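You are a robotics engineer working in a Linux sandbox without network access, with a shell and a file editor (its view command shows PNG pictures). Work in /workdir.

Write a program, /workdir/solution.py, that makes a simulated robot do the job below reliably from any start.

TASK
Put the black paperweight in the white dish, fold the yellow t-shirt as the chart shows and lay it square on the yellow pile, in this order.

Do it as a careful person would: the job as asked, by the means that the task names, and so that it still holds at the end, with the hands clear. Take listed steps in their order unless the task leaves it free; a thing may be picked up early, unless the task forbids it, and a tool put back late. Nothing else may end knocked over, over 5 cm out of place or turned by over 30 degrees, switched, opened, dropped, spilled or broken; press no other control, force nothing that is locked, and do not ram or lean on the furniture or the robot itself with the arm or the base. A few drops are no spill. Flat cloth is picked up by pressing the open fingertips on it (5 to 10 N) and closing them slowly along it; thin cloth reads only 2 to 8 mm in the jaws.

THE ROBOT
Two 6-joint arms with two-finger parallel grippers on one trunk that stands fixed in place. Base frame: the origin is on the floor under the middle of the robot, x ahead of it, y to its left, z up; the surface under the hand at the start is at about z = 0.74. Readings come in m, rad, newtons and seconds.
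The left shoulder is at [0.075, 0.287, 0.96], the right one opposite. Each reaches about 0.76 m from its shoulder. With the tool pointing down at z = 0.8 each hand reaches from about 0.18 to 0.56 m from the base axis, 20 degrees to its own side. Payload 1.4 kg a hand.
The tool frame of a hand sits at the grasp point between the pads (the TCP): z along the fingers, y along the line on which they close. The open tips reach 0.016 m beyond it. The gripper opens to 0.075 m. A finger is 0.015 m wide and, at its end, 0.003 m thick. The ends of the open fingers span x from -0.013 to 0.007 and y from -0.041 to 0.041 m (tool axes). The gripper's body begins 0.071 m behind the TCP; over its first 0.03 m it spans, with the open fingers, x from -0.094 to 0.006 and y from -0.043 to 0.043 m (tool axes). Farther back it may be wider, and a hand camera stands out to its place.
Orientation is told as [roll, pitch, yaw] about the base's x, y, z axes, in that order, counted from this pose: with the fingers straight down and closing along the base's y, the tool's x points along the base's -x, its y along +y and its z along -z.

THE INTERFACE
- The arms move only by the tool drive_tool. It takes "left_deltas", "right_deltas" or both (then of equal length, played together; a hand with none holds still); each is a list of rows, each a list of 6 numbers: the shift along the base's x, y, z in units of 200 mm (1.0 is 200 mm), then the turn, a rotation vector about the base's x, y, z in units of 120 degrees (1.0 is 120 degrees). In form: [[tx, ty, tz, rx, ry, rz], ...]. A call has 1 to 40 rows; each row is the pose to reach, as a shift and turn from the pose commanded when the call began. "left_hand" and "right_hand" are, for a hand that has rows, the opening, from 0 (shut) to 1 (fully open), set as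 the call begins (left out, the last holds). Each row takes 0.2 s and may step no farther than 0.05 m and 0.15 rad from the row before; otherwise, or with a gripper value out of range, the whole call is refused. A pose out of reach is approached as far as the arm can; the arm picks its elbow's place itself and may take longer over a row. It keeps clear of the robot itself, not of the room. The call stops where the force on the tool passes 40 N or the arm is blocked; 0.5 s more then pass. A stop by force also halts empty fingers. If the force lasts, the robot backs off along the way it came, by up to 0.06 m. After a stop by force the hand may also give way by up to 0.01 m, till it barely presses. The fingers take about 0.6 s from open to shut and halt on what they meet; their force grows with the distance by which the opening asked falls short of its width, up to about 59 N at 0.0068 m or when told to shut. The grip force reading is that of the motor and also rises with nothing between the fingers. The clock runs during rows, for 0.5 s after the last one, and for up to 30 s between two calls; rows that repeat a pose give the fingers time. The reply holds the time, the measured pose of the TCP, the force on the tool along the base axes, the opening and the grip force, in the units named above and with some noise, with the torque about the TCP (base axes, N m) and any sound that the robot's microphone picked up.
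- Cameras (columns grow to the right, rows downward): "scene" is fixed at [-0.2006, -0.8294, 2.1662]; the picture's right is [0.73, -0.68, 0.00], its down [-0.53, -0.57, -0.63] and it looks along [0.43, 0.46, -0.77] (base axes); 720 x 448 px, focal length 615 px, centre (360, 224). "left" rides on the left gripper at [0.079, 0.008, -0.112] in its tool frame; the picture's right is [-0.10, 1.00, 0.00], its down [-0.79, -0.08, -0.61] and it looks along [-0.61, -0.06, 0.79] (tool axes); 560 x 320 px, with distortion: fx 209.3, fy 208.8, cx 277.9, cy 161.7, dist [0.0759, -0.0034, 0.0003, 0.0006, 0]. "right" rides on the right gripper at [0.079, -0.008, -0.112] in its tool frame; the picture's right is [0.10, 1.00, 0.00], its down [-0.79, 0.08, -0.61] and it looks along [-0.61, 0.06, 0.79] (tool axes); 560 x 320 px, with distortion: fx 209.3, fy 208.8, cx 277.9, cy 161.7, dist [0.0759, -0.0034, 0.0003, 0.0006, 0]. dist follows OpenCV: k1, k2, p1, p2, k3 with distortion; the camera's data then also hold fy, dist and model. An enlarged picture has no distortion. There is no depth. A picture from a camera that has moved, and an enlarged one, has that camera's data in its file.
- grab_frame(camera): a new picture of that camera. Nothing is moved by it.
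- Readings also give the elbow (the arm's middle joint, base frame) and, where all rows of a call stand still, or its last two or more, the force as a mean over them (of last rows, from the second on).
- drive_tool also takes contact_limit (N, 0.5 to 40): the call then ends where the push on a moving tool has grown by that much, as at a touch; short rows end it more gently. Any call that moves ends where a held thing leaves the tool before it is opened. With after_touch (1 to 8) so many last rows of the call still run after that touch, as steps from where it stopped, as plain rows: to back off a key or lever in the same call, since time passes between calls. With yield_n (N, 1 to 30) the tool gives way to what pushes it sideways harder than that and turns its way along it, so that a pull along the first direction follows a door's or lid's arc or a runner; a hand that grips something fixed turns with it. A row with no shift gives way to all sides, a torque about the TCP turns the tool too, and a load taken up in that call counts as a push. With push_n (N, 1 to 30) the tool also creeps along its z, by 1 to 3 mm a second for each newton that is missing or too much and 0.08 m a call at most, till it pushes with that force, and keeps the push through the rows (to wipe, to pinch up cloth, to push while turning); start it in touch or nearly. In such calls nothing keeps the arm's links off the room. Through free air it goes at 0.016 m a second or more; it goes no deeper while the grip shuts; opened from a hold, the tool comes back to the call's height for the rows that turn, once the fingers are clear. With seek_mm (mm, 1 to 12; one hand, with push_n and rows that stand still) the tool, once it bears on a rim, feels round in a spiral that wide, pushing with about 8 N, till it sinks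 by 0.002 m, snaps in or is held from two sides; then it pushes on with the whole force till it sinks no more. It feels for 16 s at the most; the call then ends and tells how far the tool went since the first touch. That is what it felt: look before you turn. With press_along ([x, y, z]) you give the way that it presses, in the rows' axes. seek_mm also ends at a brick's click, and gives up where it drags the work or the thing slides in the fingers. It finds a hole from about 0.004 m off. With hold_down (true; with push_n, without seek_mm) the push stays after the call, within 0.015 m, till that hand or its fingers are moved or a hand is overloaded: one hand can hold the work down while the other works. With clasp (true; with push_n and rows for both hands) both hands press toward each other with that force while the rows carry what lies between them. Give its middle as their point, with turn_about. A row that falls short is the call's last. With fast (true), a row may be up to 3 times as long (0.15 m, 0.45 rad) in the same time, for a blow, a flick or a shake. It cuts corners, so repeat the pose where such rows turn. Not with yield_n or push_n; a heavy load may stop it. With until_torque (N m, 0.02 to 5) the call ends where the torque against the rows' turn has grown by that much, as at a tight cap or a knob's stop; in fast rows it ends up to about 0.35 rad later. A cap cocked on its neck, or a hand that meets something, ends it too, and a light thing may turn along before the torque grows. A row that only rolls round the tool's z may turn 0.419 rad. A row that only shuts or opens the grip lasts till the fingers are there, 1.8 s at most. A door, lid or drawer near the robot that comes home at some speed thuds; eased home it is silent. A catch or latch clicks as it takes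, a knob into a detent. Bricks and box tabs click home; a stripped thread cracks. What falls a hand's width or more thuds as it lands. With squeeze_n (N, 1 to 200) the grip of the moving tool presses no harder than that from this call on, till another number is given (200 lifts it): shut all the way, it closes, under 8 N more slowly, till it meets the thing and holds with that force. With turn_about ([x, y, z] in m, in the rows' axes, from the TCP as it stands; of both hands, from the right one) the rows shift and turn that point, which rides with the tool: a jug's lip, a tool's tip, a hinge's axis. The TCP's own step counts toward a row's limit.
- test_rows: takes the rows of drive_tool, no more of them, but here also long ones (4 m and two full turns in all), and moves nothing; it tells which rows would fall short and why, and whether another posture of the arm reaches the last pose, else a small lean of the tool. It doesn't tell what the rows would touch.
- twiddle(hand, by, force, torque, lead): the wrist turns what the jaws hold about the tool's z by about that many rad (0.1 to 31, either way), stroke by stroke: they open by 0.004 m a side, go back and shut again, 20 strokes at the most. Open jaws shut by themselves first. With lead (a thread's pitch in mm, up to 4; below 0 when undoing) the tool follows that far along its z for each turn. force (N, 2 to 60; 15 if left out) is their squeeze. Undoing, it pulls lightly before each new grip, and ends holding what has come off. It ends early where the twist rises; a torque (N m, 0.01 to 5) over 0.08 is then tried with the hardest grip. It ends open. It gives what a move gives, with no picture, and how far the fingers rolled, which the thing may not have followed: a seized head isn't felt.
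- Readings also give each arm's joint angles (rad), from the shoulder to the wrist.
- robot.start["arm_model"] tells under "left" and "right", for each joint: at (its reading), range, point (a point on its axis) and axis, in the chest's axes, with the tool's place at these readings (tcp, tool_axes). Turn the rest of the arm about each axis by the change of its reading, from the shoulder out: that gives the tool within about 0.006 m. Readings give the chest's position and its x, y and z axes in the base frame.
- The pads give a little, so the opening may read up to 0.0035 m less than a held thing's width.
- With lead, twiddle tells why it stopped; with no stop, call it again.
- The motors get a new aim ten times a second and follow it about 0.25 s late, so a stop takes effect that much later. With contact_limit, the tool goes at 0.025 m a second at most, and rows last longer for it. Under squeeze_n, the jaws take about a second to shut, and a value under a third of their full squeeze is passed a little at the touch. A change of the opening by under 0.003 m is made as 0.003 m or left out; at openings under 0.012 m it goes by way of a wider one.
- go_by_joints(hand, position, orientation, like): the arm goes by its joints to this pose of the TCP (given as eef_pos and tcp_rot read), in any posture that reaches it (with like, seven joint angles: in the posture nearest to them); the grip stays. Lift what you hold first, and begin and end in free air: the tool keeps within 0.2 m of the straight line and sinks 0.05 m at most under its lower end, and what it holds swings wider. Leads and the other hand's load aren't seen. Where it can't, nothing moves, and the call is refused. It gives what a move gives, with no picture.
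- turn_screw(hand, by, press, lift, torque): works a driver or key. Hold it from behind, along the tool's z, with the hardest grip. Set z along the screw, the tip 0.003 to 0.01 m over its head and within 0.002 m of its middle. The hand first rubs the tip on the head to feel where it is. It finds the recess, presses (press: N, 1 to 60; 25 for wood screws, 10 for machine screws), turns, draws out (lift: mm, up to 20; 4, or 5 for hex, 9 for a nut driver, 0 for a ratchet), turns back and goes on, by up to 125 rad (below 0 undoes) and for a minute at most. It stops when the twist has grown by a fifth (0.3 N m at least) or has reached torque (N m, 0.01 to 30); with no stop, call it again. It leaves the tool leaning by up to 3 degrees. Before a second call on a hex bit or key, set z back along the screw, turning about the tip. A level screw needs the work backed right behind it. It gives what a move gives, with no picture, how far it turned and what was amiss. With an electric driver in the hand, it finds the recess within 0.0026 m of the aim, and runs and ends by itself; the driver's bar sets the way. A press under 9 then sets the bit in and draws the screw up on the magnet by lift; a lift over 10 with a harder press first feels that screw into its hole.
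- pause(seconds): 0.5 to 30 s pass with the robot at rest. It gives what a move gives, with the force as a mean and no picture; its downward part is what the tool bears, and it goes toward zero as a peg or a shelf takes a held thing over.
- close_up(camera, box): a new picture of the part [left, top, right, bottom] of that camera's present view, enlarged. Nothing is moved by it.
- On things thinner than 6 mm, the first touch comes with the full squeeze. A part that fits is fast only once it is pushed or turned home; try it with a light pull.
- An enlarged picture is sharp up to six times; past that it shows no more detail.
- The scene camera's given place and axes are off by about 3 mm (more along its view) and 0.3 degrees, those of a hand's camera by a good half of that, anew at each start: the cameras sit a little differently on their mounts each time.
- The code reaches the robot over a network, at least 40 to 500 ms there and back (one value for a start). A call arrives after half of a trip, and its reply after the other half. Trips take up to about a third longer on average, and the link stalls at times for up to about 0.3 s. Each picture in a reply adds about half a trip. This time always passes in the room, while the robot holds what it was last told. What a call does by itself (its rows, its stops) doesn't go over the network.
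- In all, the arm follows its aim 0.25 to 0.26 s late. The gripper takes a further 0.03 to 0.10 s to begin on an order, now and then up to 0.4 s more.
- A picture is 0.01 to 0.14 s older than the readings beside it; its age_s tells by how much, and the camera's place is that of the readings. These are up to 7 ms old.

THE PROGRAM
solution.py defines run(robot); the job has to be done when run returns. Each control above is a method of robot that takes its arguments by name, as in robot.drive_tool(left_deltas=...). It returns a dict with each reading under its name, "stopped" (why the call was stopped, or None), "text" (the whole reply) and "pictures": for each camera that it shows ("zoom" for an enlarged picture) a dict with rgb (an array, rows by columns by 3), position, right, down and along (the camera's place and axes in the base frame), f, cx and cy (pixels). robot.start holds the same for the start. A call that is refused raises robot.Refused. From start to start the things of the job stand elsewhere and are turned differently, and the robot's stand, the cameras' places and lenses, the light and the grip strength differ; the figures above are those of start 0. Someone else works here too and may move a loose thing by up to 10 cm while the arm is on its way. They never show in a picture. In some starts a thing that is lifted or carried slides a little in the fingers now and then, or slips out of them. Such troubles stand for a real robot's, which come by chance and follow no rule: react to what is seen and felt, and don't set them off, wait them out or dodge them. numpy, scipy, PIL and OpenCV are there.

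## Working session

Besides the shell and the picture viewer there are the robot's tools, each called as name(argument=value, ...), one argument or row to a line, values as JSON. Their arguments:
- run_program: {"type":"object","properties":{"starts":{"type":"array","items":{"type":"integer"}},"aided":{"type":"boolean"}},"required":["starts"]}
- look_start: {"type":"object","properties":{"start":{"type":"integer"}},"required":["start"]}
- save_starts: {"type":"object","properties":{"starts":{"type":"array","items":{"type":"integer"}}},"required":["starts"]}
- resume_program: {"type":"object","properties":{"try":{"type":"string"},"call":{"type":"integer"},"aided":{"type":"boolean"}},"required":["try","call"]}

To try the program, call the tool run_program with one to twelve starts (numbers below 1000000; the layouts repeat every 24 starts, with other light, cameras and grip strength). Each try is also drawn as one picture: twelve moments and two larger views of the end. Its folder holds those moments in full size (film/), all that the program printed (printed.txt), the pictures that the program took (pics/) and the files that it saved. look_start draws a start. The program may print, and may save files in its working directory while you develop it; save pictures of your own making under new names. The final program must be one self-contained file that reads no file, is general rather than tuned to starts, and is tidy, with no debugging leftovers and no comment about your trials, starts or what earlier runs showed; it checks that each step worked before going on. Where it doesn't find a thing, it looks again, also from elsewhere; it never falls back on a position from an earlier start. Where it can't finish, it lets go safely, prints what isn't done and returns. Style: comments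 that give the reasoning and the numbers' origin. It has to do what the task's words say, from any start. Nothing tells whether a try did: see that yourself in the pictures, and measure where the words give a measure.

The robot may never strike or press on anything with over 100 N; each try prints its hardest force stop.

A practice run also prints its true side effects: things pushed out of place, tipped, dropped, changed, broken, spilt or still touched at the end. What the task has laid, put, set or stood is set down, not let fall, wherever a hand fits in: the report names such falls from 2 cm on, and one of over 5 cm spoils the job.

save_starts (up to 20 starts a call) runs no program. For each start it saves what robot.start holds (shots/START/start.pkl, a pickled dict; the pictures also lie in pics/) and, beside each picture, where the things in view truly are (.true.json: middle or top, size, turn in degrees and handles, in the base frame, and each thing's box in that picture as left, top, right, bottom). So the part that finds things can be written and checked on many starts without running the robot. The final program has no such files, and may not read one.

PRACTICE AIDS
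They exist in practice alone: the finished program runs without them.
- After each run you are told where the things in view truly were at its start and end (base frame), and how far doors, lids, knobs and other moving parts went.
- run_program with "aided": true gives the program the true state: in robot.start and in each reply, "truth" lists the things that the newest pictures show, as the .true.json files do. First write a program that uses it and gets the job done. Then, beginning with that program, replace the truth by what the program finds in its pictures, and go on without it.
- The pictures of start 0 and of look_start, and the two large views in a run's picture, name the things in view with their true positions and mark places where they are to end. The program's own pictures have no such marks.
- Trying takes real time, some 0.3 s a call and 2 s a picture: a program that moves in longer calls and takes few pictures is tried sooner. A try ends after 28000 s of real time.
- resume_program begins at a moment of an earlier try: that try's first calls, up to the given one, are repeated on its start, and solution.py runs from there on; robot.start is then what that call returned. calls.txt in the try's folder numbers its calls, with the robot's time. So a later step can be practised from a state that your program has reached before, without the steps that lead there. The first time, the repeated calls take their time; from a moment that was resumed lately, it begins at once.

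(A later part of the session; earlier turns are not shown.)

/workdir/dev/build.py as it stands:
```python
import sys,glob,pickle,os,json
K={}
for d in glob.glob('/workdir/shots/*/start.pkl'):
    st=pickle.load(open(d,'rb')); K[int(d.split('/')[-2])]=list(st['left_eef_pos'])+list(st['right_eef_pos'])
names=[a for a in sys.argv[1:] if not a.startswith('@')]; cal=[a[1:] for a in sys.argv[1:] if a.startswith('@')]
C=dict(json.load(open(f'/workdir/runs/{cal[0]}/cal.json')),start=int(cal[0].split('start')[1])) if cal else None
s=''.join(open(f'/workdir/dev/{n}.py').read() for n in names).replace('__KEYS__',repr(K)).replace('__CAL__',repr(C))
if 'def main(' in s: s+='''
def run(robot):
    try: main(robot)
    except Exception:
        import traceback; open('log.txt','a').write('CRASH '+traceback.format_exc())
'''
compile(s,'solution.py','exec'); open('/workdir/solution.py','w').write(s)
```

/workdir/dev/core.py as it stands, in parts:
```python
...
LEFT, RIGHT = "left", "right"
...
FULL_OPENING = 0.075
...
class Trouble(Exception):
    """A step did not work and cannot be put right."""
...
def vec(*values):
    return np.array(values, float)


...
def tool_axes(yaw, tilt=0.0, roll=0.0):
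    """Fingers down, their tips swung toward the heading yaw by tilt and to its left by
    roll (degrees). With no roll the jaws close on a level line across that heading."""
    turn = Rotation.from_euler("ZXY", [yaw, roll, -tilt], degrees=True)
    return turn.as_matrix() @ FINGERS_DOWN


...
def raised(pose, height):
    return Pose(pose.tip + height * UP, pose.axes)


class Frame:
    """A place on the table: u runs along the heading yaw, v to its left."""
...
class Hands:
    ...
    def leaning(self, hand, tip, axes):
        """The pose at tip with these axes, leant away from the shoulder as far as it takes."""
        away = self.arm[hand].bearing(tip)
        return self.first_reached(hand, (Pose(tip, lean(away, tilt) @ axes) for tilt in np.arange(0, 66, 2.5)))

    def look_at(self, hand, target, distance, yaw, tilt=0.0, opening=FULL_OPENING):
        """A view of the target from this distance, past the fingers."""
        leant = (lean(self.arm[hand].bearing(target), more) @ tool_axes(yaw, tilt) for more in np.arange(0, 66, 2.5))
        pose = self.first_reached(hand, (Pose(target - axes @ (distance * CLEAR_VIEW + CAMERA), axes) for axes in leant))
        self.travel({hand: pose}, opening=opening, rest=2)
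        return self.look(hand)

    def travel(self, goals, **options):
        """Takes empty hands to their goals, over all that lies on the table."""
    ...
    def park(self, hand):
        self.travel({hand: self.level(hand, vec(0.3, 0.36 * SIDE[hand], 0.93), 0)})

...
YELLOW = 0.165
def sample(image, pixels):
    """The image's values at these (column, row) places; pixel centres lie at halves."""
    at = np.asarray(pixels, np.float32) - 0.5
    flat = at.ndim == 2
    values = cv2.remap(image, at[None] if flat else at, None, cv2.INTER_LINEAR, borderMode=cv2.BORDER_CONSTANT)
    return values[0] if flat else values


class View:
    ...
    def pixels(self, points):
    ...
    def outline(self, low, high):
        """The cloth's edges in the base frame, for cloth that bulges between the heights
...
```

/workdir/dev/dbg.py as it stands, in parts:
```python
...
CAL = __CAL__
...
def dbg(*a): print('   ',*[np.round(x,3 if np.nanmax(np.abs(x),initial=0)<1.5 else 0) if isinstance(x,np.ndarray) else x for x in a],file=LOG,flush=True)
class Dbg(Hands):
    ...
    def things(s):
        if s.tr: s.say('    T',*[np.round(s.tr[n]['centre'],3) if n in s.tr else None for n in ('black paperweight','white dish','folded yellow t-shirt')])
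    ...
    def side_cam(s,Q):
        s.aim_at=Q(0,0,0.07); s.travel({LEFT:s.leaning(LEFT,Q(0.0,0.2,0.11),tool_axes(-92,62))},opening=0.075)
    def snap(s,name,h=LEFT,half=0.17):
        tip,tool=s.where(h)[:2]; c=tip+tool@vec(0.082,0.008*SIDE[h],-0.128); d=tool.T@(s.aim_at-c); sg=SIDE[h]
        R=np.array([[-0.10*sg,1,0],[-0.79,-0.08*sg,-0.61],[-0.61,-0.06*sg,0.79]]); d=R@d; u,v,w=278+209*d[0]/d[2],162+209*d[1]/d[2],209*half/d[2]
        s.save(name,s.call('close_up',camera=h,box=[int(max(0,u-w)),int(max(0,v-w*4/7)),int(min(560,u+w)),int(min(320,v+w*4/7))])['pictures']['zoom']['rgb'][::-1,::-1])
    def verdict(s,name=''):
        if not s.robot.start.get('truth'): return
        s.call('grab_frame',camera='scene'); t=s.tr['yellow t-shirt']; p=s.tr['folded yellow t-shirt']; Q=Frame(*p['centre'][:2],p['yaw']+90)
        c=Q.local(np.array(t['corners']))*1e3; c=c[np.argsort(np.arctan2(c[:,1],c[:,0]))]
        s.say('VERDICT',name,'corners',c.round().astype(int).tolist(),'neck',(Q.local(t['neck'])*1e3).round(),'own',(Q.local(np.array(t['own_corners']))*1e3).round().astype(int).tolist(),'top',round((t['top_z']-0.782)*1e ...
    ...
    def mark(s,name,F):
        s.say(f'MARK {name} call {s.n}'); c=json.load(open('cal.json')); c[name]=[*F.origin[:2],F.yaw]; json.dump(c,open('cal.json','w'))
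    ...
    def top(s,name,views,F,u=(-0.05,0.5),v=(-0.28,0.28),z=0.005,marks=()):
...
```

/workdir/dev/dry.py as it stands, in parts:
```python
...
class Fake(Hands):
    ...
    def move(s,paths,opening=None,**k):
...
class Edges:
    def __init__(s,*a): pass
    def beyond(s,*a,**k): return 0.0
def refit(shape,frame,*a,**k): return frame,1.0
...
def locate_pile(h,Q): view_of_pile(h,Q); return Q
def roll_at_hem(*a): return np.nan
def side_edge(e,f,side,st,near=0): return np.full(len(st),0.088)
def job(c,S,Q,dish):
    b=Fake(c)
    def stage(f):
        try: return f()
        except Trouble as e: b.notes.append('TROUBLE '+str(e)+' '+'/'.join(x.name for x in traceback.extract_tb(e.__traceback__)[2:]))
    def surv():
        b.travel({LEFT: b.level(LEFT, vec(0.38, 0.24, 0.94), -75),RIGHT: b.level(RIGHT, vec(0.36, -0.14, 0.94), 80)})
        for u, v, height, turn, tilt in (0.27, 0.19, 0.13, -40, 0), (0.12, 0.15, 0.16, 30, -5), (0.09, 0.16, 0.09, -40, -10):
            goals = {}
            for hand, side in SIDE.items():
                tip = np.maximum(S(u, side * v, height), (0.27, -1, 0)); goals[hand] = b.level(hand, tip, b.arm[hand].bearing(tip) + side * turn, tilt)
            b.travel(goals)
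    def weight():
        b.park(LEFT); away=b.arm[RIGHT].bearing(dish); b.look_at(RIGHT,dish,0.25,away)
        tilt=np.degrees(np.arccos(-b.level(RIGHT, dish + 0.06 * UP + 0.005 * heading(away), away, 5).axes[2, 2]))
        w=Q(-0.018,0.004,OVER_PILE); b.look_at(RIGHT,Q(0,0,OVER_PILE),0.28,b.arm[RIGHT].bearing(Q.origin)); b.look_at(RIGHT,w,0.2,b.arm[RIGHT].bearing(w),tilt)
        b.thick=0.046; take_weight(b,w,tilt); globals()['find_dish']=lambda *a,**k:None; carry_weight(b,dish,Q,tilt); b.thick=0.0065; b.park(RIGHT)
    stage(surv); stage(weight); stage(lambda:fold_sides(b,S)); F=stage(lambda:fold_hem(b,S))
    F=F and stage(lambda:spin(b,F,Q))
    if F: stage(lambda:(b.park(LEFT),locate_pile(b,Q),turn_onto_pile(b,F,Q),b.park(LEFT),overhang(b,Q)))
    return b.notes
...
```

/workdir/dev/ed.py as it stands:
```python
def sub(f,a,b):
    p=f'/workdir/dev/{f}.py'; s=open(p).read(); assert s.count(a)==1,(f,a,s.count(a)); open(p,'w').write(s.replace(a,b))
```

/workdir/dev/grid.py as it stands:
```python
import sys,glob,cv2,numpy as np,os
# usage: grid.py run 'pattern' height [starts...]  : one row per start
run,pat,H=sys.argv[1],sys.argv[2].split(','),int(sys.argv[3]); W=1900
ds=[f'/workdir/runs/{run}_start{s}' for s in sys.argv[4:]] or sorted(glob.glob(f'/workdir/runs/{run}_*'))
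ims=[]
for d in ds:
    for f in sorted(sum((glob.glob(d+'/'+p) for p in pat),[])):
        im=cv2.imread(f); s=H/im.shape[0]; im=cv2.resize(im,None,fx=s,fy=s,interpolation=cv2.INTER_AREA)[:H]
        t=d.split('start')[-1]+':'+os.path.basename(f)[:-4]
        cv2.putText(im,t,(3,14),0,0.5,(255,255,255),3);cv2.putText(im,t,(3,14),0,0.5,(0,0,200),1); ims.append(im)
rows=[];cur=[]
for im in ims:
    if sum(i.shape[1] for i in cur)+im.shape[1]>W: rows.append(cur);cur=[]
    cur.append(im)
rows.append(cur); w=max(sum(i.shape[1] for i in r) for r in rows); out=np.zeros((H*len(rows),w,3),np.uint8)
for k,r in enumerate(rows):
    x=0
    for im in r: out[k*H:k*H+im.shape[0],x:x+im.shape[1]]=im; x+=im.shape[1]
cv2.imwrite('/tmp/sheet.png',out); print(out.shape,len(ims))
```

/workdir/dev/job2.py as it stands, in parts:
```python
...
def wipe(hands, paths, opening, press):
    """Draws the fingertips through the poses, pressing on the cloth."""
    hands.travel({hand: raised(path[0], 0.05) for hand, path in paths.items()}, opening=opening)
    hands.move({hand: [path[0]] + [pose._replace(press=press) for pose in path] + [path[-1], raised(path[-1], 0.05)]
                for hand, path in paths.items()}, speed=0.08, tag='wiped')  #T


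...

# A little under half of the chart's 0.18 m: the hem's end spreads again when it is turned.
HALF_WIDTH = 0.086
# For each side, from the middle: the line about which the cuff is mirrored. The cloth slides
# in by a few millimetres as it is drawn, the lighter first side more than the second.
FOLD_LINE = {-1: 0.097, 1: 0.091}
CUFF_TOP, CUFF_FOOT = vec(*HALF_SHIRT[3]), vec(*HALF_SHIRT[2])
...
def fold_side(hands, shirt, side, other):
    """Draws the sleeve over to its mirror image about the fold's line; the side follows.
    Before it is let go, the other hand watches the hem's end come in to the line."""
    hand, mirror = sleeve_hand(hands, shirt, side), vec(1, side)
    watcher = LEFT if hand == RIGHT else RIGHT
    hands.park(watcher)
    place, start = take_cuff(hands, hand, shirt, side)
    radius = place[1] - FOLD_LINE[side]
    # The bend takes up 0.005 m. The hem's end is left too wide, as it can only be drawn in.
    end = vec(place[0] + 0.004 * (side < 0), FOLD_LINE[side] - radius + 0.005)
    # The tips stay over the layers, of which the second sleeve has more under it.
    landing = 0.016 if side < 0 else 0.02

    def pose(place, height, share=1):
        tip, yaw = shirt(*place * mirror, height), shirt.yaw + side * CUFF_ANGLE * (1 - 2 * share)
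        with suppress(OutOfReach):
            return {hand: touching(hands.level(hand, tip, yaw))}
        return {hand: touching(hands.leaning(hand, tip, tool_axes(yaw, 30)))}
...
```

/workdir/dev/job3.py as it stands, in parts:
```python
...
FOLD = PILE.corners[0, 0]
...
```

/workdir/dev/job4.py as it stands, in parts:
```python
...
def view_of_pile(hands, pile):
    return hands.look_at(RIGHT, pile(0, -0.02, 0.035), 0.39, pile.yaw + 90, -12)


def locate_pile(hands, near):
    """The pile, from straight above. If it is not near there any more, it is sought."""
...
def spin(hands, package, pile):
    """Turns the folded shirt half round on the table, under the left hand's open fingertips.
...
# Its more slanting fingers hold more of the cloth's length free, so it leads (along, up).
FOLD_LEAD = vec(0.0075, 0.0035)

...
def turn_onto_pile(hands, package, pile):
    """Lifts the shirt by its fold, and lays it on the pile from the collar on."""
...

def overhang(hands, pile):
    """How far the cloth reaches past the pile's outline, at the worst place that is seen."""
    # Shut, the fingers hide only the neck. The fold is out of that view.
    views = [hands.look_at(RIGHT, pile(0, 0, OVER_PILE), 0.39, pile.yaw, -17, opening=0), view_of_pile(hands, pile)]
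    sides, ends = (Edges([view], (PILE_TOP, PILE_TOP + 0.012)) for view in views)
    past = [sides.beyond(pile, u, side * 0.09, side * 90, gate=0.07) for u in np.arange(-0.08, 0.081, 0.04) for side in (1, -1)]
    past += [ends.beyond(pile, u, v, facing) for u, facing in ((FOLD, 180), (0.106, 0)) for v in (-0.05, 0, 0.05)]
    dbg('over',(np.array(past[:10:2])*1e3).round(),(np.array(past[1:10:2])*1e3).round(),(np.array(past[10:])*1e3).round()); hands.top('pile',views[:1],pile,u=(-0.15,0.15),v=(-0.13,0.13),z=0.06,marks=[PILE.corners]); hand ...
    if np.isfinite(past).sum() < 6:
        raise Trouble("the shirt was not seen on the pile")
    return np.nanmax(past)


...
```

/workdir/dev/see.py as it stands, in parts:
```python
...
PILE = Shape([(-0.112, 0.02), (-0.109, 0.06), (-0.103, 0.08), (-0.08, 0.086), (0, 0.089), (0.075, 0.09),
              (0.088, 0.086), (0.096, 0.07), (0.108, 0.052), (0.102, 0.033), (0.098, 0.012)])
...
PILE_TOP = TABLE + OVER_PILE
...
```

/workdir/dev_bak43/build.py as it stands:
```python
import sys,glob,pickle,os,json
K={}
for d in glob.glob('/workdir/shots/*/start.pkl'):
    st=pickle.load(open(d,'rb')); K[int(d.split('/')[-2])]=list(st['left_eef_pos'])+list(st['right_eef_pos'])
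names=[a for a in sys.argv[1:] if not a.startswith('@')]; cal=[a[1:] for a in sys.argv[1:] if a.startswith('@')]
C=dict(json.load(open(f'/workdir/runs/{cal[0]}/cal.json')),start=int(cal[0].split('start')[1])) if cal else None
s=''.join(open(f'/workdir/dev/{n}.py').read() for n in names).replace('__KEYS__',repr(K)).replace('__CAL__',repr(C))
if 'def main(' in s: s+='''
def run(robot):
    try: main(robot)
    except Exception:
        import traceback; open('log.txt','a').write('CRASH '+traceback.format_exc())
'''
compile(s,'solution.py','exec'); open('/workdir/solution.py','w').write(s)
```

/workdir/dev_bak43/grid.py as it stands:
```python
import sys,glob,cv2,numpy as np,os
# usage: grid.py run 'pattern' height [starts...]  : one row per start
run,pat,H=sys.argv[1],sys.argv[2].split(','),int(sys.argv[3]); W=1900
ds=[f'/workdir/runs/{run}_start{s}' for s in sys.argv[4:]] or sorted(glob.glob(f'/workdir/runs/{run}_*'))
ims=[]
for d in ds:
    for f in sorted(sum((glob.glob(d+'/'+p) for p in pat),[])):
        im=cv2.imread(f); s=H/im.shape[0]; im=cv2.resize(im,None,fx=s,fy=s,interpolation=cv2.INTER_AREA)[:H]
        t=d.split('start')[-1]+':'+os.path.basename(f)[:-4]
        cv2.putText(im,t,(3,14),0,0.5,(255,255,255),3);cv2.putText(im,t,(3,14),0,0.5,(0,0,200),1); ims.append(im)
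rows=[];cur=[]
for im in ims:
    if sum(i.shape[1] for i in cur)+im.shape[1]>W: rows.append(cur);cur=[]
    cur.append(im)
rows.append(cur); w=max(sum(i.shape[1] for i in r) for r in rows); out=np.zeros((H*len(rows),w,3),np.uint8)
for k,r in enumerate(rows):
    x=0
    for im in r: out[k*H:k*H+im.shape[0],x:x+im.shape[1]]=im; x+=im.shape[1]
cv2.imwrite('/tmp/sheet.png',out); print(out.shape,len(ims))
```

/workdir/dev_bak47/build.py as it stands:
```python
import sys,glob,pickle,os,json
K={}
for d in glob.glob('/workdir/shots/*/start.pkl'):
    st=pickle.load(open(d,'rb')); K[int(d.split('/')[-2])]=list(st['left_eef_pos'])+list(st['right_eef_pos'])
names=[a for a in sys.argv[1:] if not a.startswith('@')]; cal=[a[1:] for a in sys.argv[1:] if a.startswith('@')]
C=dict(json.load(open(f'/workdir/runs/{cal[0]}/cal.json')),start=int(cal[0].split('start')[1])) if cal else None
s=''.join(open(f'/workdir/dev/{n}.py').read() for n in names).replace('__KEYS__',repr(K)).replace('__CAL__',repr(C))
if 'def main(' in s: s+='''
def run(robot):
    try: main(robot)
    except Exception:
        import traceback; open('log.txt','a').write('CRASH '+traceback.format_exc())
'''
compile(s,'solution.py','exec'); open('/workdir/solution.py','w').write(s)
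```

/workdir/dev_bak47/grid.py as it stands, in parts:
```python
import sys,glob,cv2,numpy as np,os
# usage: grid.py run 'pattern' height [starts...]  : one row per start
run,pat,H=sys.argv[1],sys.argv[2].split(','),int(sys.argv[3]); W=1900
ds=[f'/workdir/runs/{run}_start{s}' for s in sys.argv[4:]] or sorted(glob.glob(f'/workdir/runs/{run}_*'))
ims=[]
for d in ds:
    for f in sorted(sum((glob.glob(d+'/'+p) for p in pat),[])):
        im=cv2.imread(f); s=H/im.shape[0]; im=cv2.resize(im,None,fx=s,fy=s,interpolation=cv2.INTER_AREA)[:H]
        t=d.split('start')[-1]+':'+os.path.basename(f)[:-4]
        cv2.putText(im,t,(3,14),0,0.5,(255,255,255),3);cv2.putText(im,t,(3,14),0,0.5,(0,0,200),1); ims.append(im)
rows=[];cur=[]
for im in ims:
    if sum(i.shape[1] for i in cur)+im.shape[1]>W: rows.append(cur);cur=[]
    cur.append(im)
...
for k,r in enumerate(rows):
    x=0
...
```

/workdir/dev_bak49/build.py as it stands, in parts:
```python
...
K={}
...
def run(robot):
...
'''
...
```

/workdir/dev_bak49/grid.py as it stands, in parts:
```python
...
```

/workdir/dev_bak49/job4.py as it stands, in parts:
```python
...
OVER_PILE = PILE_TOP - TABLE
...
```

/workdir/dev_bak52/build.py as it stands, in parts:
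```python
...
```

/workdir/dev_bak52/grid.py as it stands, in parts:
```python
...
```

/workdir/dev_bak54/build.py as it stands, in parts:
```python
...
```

```bash
cd /workdir/dev && python3 - <<'E'
from ed import sub
s=open('job4.py').read()
i=s.index('def overhang('); 
s=s[:i]+'''def print_offset(view, pile):
    """How far to the left of the pile's middle the top shirt's print lies; 0 if none is seen."""
    u, v = np.meshgrid(np.arange(-0.085, 0.07, 0.002), np.arange(-0.08, 0.081, 0.002), indexing="ij")
    printed = sample(view.yellow, view.pixels(pile(u[..., None], v[..., None], OVER_PILE + 0.028))) < YELLOW
    labels = cv2.connectedComponents(cv2.morphologyEx(np.uint8(printed), cv2.MORPH_OPEN, np.ones((3, 3))))[1]
    largest = labels == 1 + np.argmax(np.bincount(labels.ravel(), minlength=2)[1:])
    # The print covers a third of this field.
    return v[largest].mean() if largest.mean() > 0.15 else 0.0


def centre_top_half(hands, pile):
    """Slides the upper half across under the fingertips till its print is in the middle."""
    for _ in range(2):
        view = view_of_pile(hands, pile)
        offset = print_offset(view, pile)
        dbg('print',round(offset*1e3,1)); hands.top('pile0',[view],pile,u=(-0.15,0.15),v=(-0.13,0.13),z=0.06,marks=[PILE.corners])  #D
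        if abs(offset) < 0.008:
            break
        # It swings about the fold, and the print follows the fingers by about half their way.
        places = pile(0.01, offset, OVER_PILE + 0.016), pile(0.013, -0.7 * offset, OVER_PILE + 0.016)
        wipe(hands, {RIGHT: [hands.leaning(RIGHT, place, tool_axes(pile.yaw + 70)) for place in places]}, FULL_OPENING, 2)
        hands.verdict('nudged')  #D


PILE_STATIONS = np.arange(-0.08, 0.081, 0.02)
TOP_SHIRT_HEIGHTS = PILE_TOP, PILE_TOP + 0.012


def past_sides(hands, pile):
    """For each side, how far the cloth reaches past the pile at each of the stations."""
    # Shut, the fingers hide only the neck.
    view = hands.look_at(RIGHT, pile(0, 0, OVER_PILE), 0.39, pile.yaw, -17, opening=0)
    edges = Edges([view], TOP_SHIRT_HEIGHTS)
    past = {side: np.array([edges.beyond(pile, u, side * 0.09, side * 90, 0.02, 0.07) for u in PILE_STATIONS])
            for side in (1, -1)}
    dbg('over',(past[1]*1e3).round(),(past[-1]*1e3).round()); hands.top('pile',[view],pile,u=(-0.15,0.15),v=(-0.13,0.13),z=0.06,marks=[PILE.corners])  #D
    if min(np.isfinite(values).sum() for values in past.values()) < 3:
        raise Trouble("the shirt was not seen on the pile")
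    return past


def tuck_in(hands, pile, side, u):
    """Pushes what sticks out at this side in, with the flat of the shut fingers. They rise
    under it as they near the pile, and pass 0.007 m over the pile's own top."""
    way = (0.135, -0.004), (0.103, -0.003), (0.095, 0.006), (0.078, 0.007), (0.11, 0.012), (0.11, 0.06)
    path = [hands.leaning(RIGHT, pile(u, side * v, OVER_PILE + height), tool_axes(pile.yaw)) for v, height in way]
    hands.travel({RIGHT: raised(path[0], 0.04)}, opening=0)
    hands.move({RIGHT: path}, speed=0.06, tag='tuck')  #T
    hands.verdict('tucked'); hands.things()  #D


def square_up(hands, pile):
    """Tidies the shirt on the pile. Returns how far it then reaches past the pile's outline."""
    centre_top_half(hands, pile)
    past = past_sides(hands, pile)
    for side in 1, -1:
        for _ in range(2):
            # The chart lets nothing stick out over 0.01 m, and the shirt is a little narrower than the pile.
            if np.nanmax(past[side]) < 0.008:
                break
            tuck_in(hands, pile, side, PILE_STATIONS[np.nanargmax(past[side])])
            past = past_sides(hands, pile)
    view = view_of_pile(hands, pile)
    edges = Edges([view], TOP_SHIRT_HEIGHTS)
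    ends = [edges.beyond(pile, u, v, facing) for u, facing in ((FOLD, 180), (0.106, 0)) for v in (-0.05, 0, 0.05)]
    dbg('ends',(np.array(ends)*1e3).round(),'print',round(print_offset(view,pile)*1e3,1)); hands.top('pile2',[view],pile,u=(-0.15,0.15),v=(-0.13,0.13),z=0.06,marks=[PILE.corners])  #D
    return np.nanmax(np.r_[past[1], past[-1], ends])


def lay_on_pile(hands, package, pile):
    package = spin(hands, package, pile)
    hands.park(LEFT)
    pile = locate_pile(hands, pile)
    hands.mark('pile',pile); hands.mark('spun',package)  #D
    turn_onto_pile(hands, package, pile)
    hands.verdict('laid'); hands.mark('laid',pile)  #D
    hands.park(LEFT)
    past = square_up(hands, pile)
    hands.park(RIGHT); hands.verdict('end'); hands.side_cam(pile); hands.snap('laid',half=0.15)  #D
    # The chart allows 0.017 m, and the measure errs by up to 0.003 m.
    if past > 0.02:
        raise Trouble(f"the shirt reaches {past:.3f} m past the pile's edge")
'''
open('job4.py','w').write(s)
sub('job4','FOLD_LEAD = vec(0.0075, 0.0035)','FOLD_LEAD = vec(0.0075, 0.002)')
sub('job2','''# A little under half of the chart's 0.18 m: the hem's end spreads again when it is turned.
HALF_WIDTH = 0.086''','''# At the hem each side is folded in 0.01 m farther than the chart's 0.18 m ask for: that end
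# spreads again as it is turned over, and has to stay hidden under the upper half.
HALF_WIDTH = 0.08''')
sub('job2','''# For each side, from the middle: the line about which the cuff is mirrored. The cloth slides
# in by a few millimetres as it is drawn, the lighter first side more than the second.
FOLD_LINE = {-1: 0.097, 1: 0.091}''','''# From the middle: the line about which a cuff is mirrored. The cloth slides in by a few
# millimetres as it is drawn, so this is more than half of the chart's 0.18 m.
FOLD_LINE = 0.094''')
sub('job2','radius = place[1] - FOLD_LINE[side]','radius = place[1] - FOLD_LINE')
sub('job2','FOLD_LINE[side] - radius + 0.005)','FOLD_LINE - radius + 0.005)')
E
sed -i 's/overhang(b,Q)/square_up(b,Q)/' dry.py
python3 - <<'E'
s=open('/workdir/dev/dry.py').read()
s=s.replace("def roll_at_hem(*a)","def print_offset(*a): return -0.02\ndef roll_at_hem(*a)").replace("def beyond(s,*a,**k): return 0.0","def beyond(s,f,u,v,facing,*a,**k): return 0.01*(abs(u-0.08)<1e-6) if a else 0.0")
open('/workdir/dev/dry.py','w').write(s)
E
cd /workdir; python3 dev/dry.py 2 14 | cut -c1-250
cat > dev/e33.py <<'E'

def main(robot):
    b=Dbg(robot); Q=Frame(*CAL['pile']); b.park(LEFT); square_up(b,Q)
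    b.park(RIGHT); b.verdict('end'); b.side_cam(Q); b.snap('laid',half=0.15)
E
python3 dev/build.py core see dbg job1 job2 job3 job4 e33 @054_start74
```

```text
[ 0.27  0.06 -4.08] [ 0.42 -0.35  3.66] [ 0.62 -0.41] []
[ 0.24  0.06 -3.5 ] [ 0.36 -0.3   2.71] [ 0.59 -0.25] []
[ 0.29  0.06 -3.13] [ 0.41 -0.26  0.18] [ 0.68 -0.21] []
[0.3  0.02 1.94] [ 0.4  -0.3  -6.33] [ 0.61 -0.18] ['shift/let_go r 12', 'travel/park r 12', 'travel/wipe l 13']
[ 0.25  0.15 -0.93] [ 0.36 -0.33  1.5 ] [ 0.63 -0.3 ] ['shift/let_go r 8', 'shift/let_go r 12', 'travel/park r 12']
[ 0.23 -0.01 -0.02] [ 0.37 -0.35 -2.58] [ 0.61 -0.36] ['travel/wipe l 28']
[ 0.15  0.1  -0.44] [ 0.33 -0.33  5.36] [ 0.55 -0.16] ['shift/let_go r 8', 'travel/park r 10', 'shift/let_go r 11', 'shift/let_go r 14', 'travel/park r 15']
[ 0.29  0.19 -3.04] [ 0.4 -0.3 -5.1] [ 0.65 -0.39] ['shift/let_go r 9', 'shift/let_go r 12', 'travel/park r 12']
[ 0.2   0.06 -0.49] [ 0.31 -0.24  1.92] [ 0.55 -0.17] ['travel/park r 9', 'shift/let_go r 11', 'shift/let_go r 15', 'travel/park r 15']
[0.28 0.22 0.07] [ 0.43 -0.33 -4.37] [ 0.68 -0.27] ['shift/let_go r 9', 'shift/let_go r 12', 'travel/park r 12']
[0.17 0.1  2.85] [ 0.3  -0.35 -3.25] [ 0.49 -0.2 ] ['shift/let_go r 10', 'travel/park r 10', 'travel/look_at r 11']
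[ 0.2   0.1  -0.54] [ 0.36 -0.35 -7.22] [ 0.58 -0.32] ['shift/let_go r 11', 'shift/let_go r 14', 'travel/park r 15']
[ 0.25  0.22 -2.9 ] [ 0.41 -0.24 -3.16] [ 0.66 -0.34] ['shift/let_go r 10', 'shift/let_go r 13', 'travel/park r 13']
[ 0.3   0.06 -2.91] [ 0.41 -0.24  4.33] [ 0.61 -0.37] []
```

resume_program(
  try="054_start74",
  call=140,
  aided=true,
)

```text
start 74: the program ran to its end; ended at 333 s after 23 calls; force stops 0; side effects: none; picture: runs/059_start74/film.png
truly, at the start (base frame, m): black paperweight middle [0.296, -0.272, 0.794], turned -87.0 degrees; tee dish top [0.536, -0.19, 0.744], turned -103.0 degrees; yellow t-shirt middle [0.41, 0.156, 0.742], its own corners (two of the hem, then the upper outer ends) [[0.175, -0.005, 0.742], [0.183, 0.328, 0.742], [0.531, 0.405, 0.743], [0.519, -0.099, 0.743]], the middle of its top edge [0.613, 0.151, 0.742], 100% lying open; folded yellow t-shirt middle [0.314, -0.274, 0.771], turned -86.0 degrees; folded yellow t-shirt middle [0.315, -0.269, 0.75], turned -89.0 degrees; white dish middle [0.536, -0.19, 0.748], turned -103.0 degrees; folding chart middle [0.718, -0.233, 0.873], turned -87.0 degrees
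truly, at the end (base frame, m): black paperweight middle [0.53, -0.19, 0.756], turned -81.0 degrees; tee dish top [0.536, -0.19, 0.744], turned -103.0 degrees; yellow t-shirt middle [0.295, -0.277, 0.796], its own corners (two of the hem, then the upper outer ends) [[0.363, -0.194, 0.789], [0.364, -0.338, 0.783], [0.34, -0.225, 0.793], [0.347, -0.29, 0.79]], the middle of its top edge [0.415, -0.283, 0.783], 28% lying open; folded yellow t-shirt middle [0.313, -0.274, 0.771], turned -86.0 degrees; folded yellow t-shirt middle [0.314, -0.268, 0.75], turned -88.0 degrees; white dish middle [0.536, -0.19, 0.748], turned -103.0 degrees; tote lid middle [0.445, -0.725, 0.886], turned 180.0 degrees; folding chart middle [0.718, -0.233, 0.873], turned -87.0 degrees
```

```bash
cd /workdir; cat runs/059_start74/log.txt | cut -c1-220; python3 dev/grid.py 059 '*_pile0.png,*_laid.png,*_pile.png,*_pile2.png' 300
```

```text
    print -20.7
[5] wiped  t=296 w=29 r [ 0.324 -0.268  0.85 ] e=[ 1 -3  2] 1d F=[ 0  0 -2] o=74.9
VERDICT nudged corners [[-108, -88], [92, -94], [98, 85], [-119, 68]] neck [101. -15.] own [[56, 84], [46, -67], [29, 48], [33, -18]] top 39
    print -7.3
    over [-1. -1.  3.  7.  8. 10. 21.  2. -1.] [-2. -1. -1. -0.  2.  2.  3.  2.  1.]
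[12] tuck   t=314 w=58 r [ 0.343 -0.168  0.841] e=[ 0  0 -1] 0d F=[ 0 -1 -1] o=0.0
VERDICT tucked corners [[-109, -88], [92, -95], [94, 85], [-116, 70]] neck [101. -16.] own [[55, 76], [46, -67], [30, 47], [33, -18]] top 39
    T [ 0.53  -0.19   0.756] [ 0.536 -0.19   0.748] [ 0.313 -0.274  0.771]
    over [-1. -1.  1.  5.  7.  4.  3.  1. -6.] [-1. -0. -1.  1.  2.  3.  3.  3.  1.]
    ends [ 1.  4. nan -3. -4.  2.] print -6.9
VERDICT end corners [[-109, -88], [92, -95], [94, 85], [-116, 70]] neck [101. -16.] own [[55, 76], [46, -67], [30, 47], [33, -18]] top 39
(300, 1828, 3) 6
```

View /tmp/sheet.png

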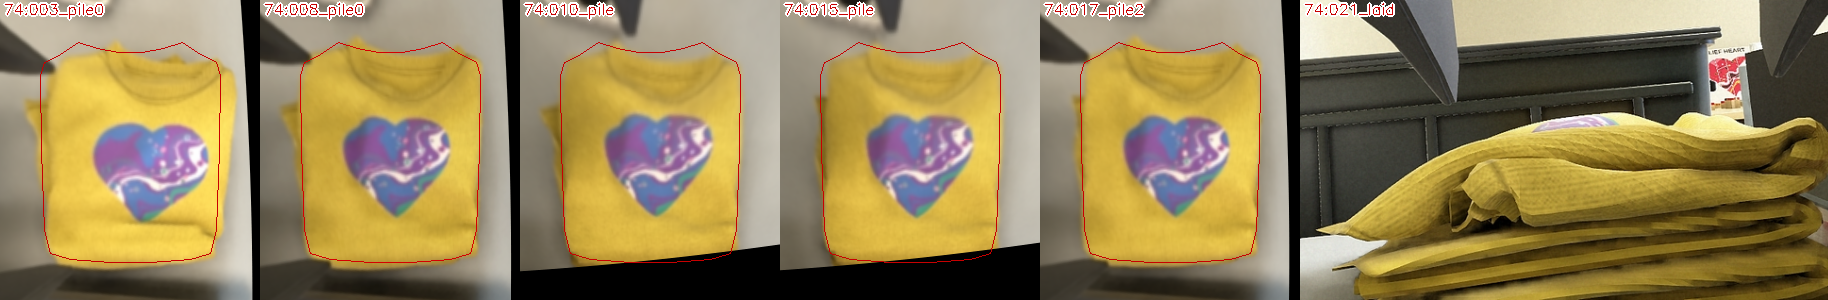

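```bash
cd /workdir && python3 dev/build.py core see dbg job1 job2 job3 job4 job5
```

```text
(no output)
```

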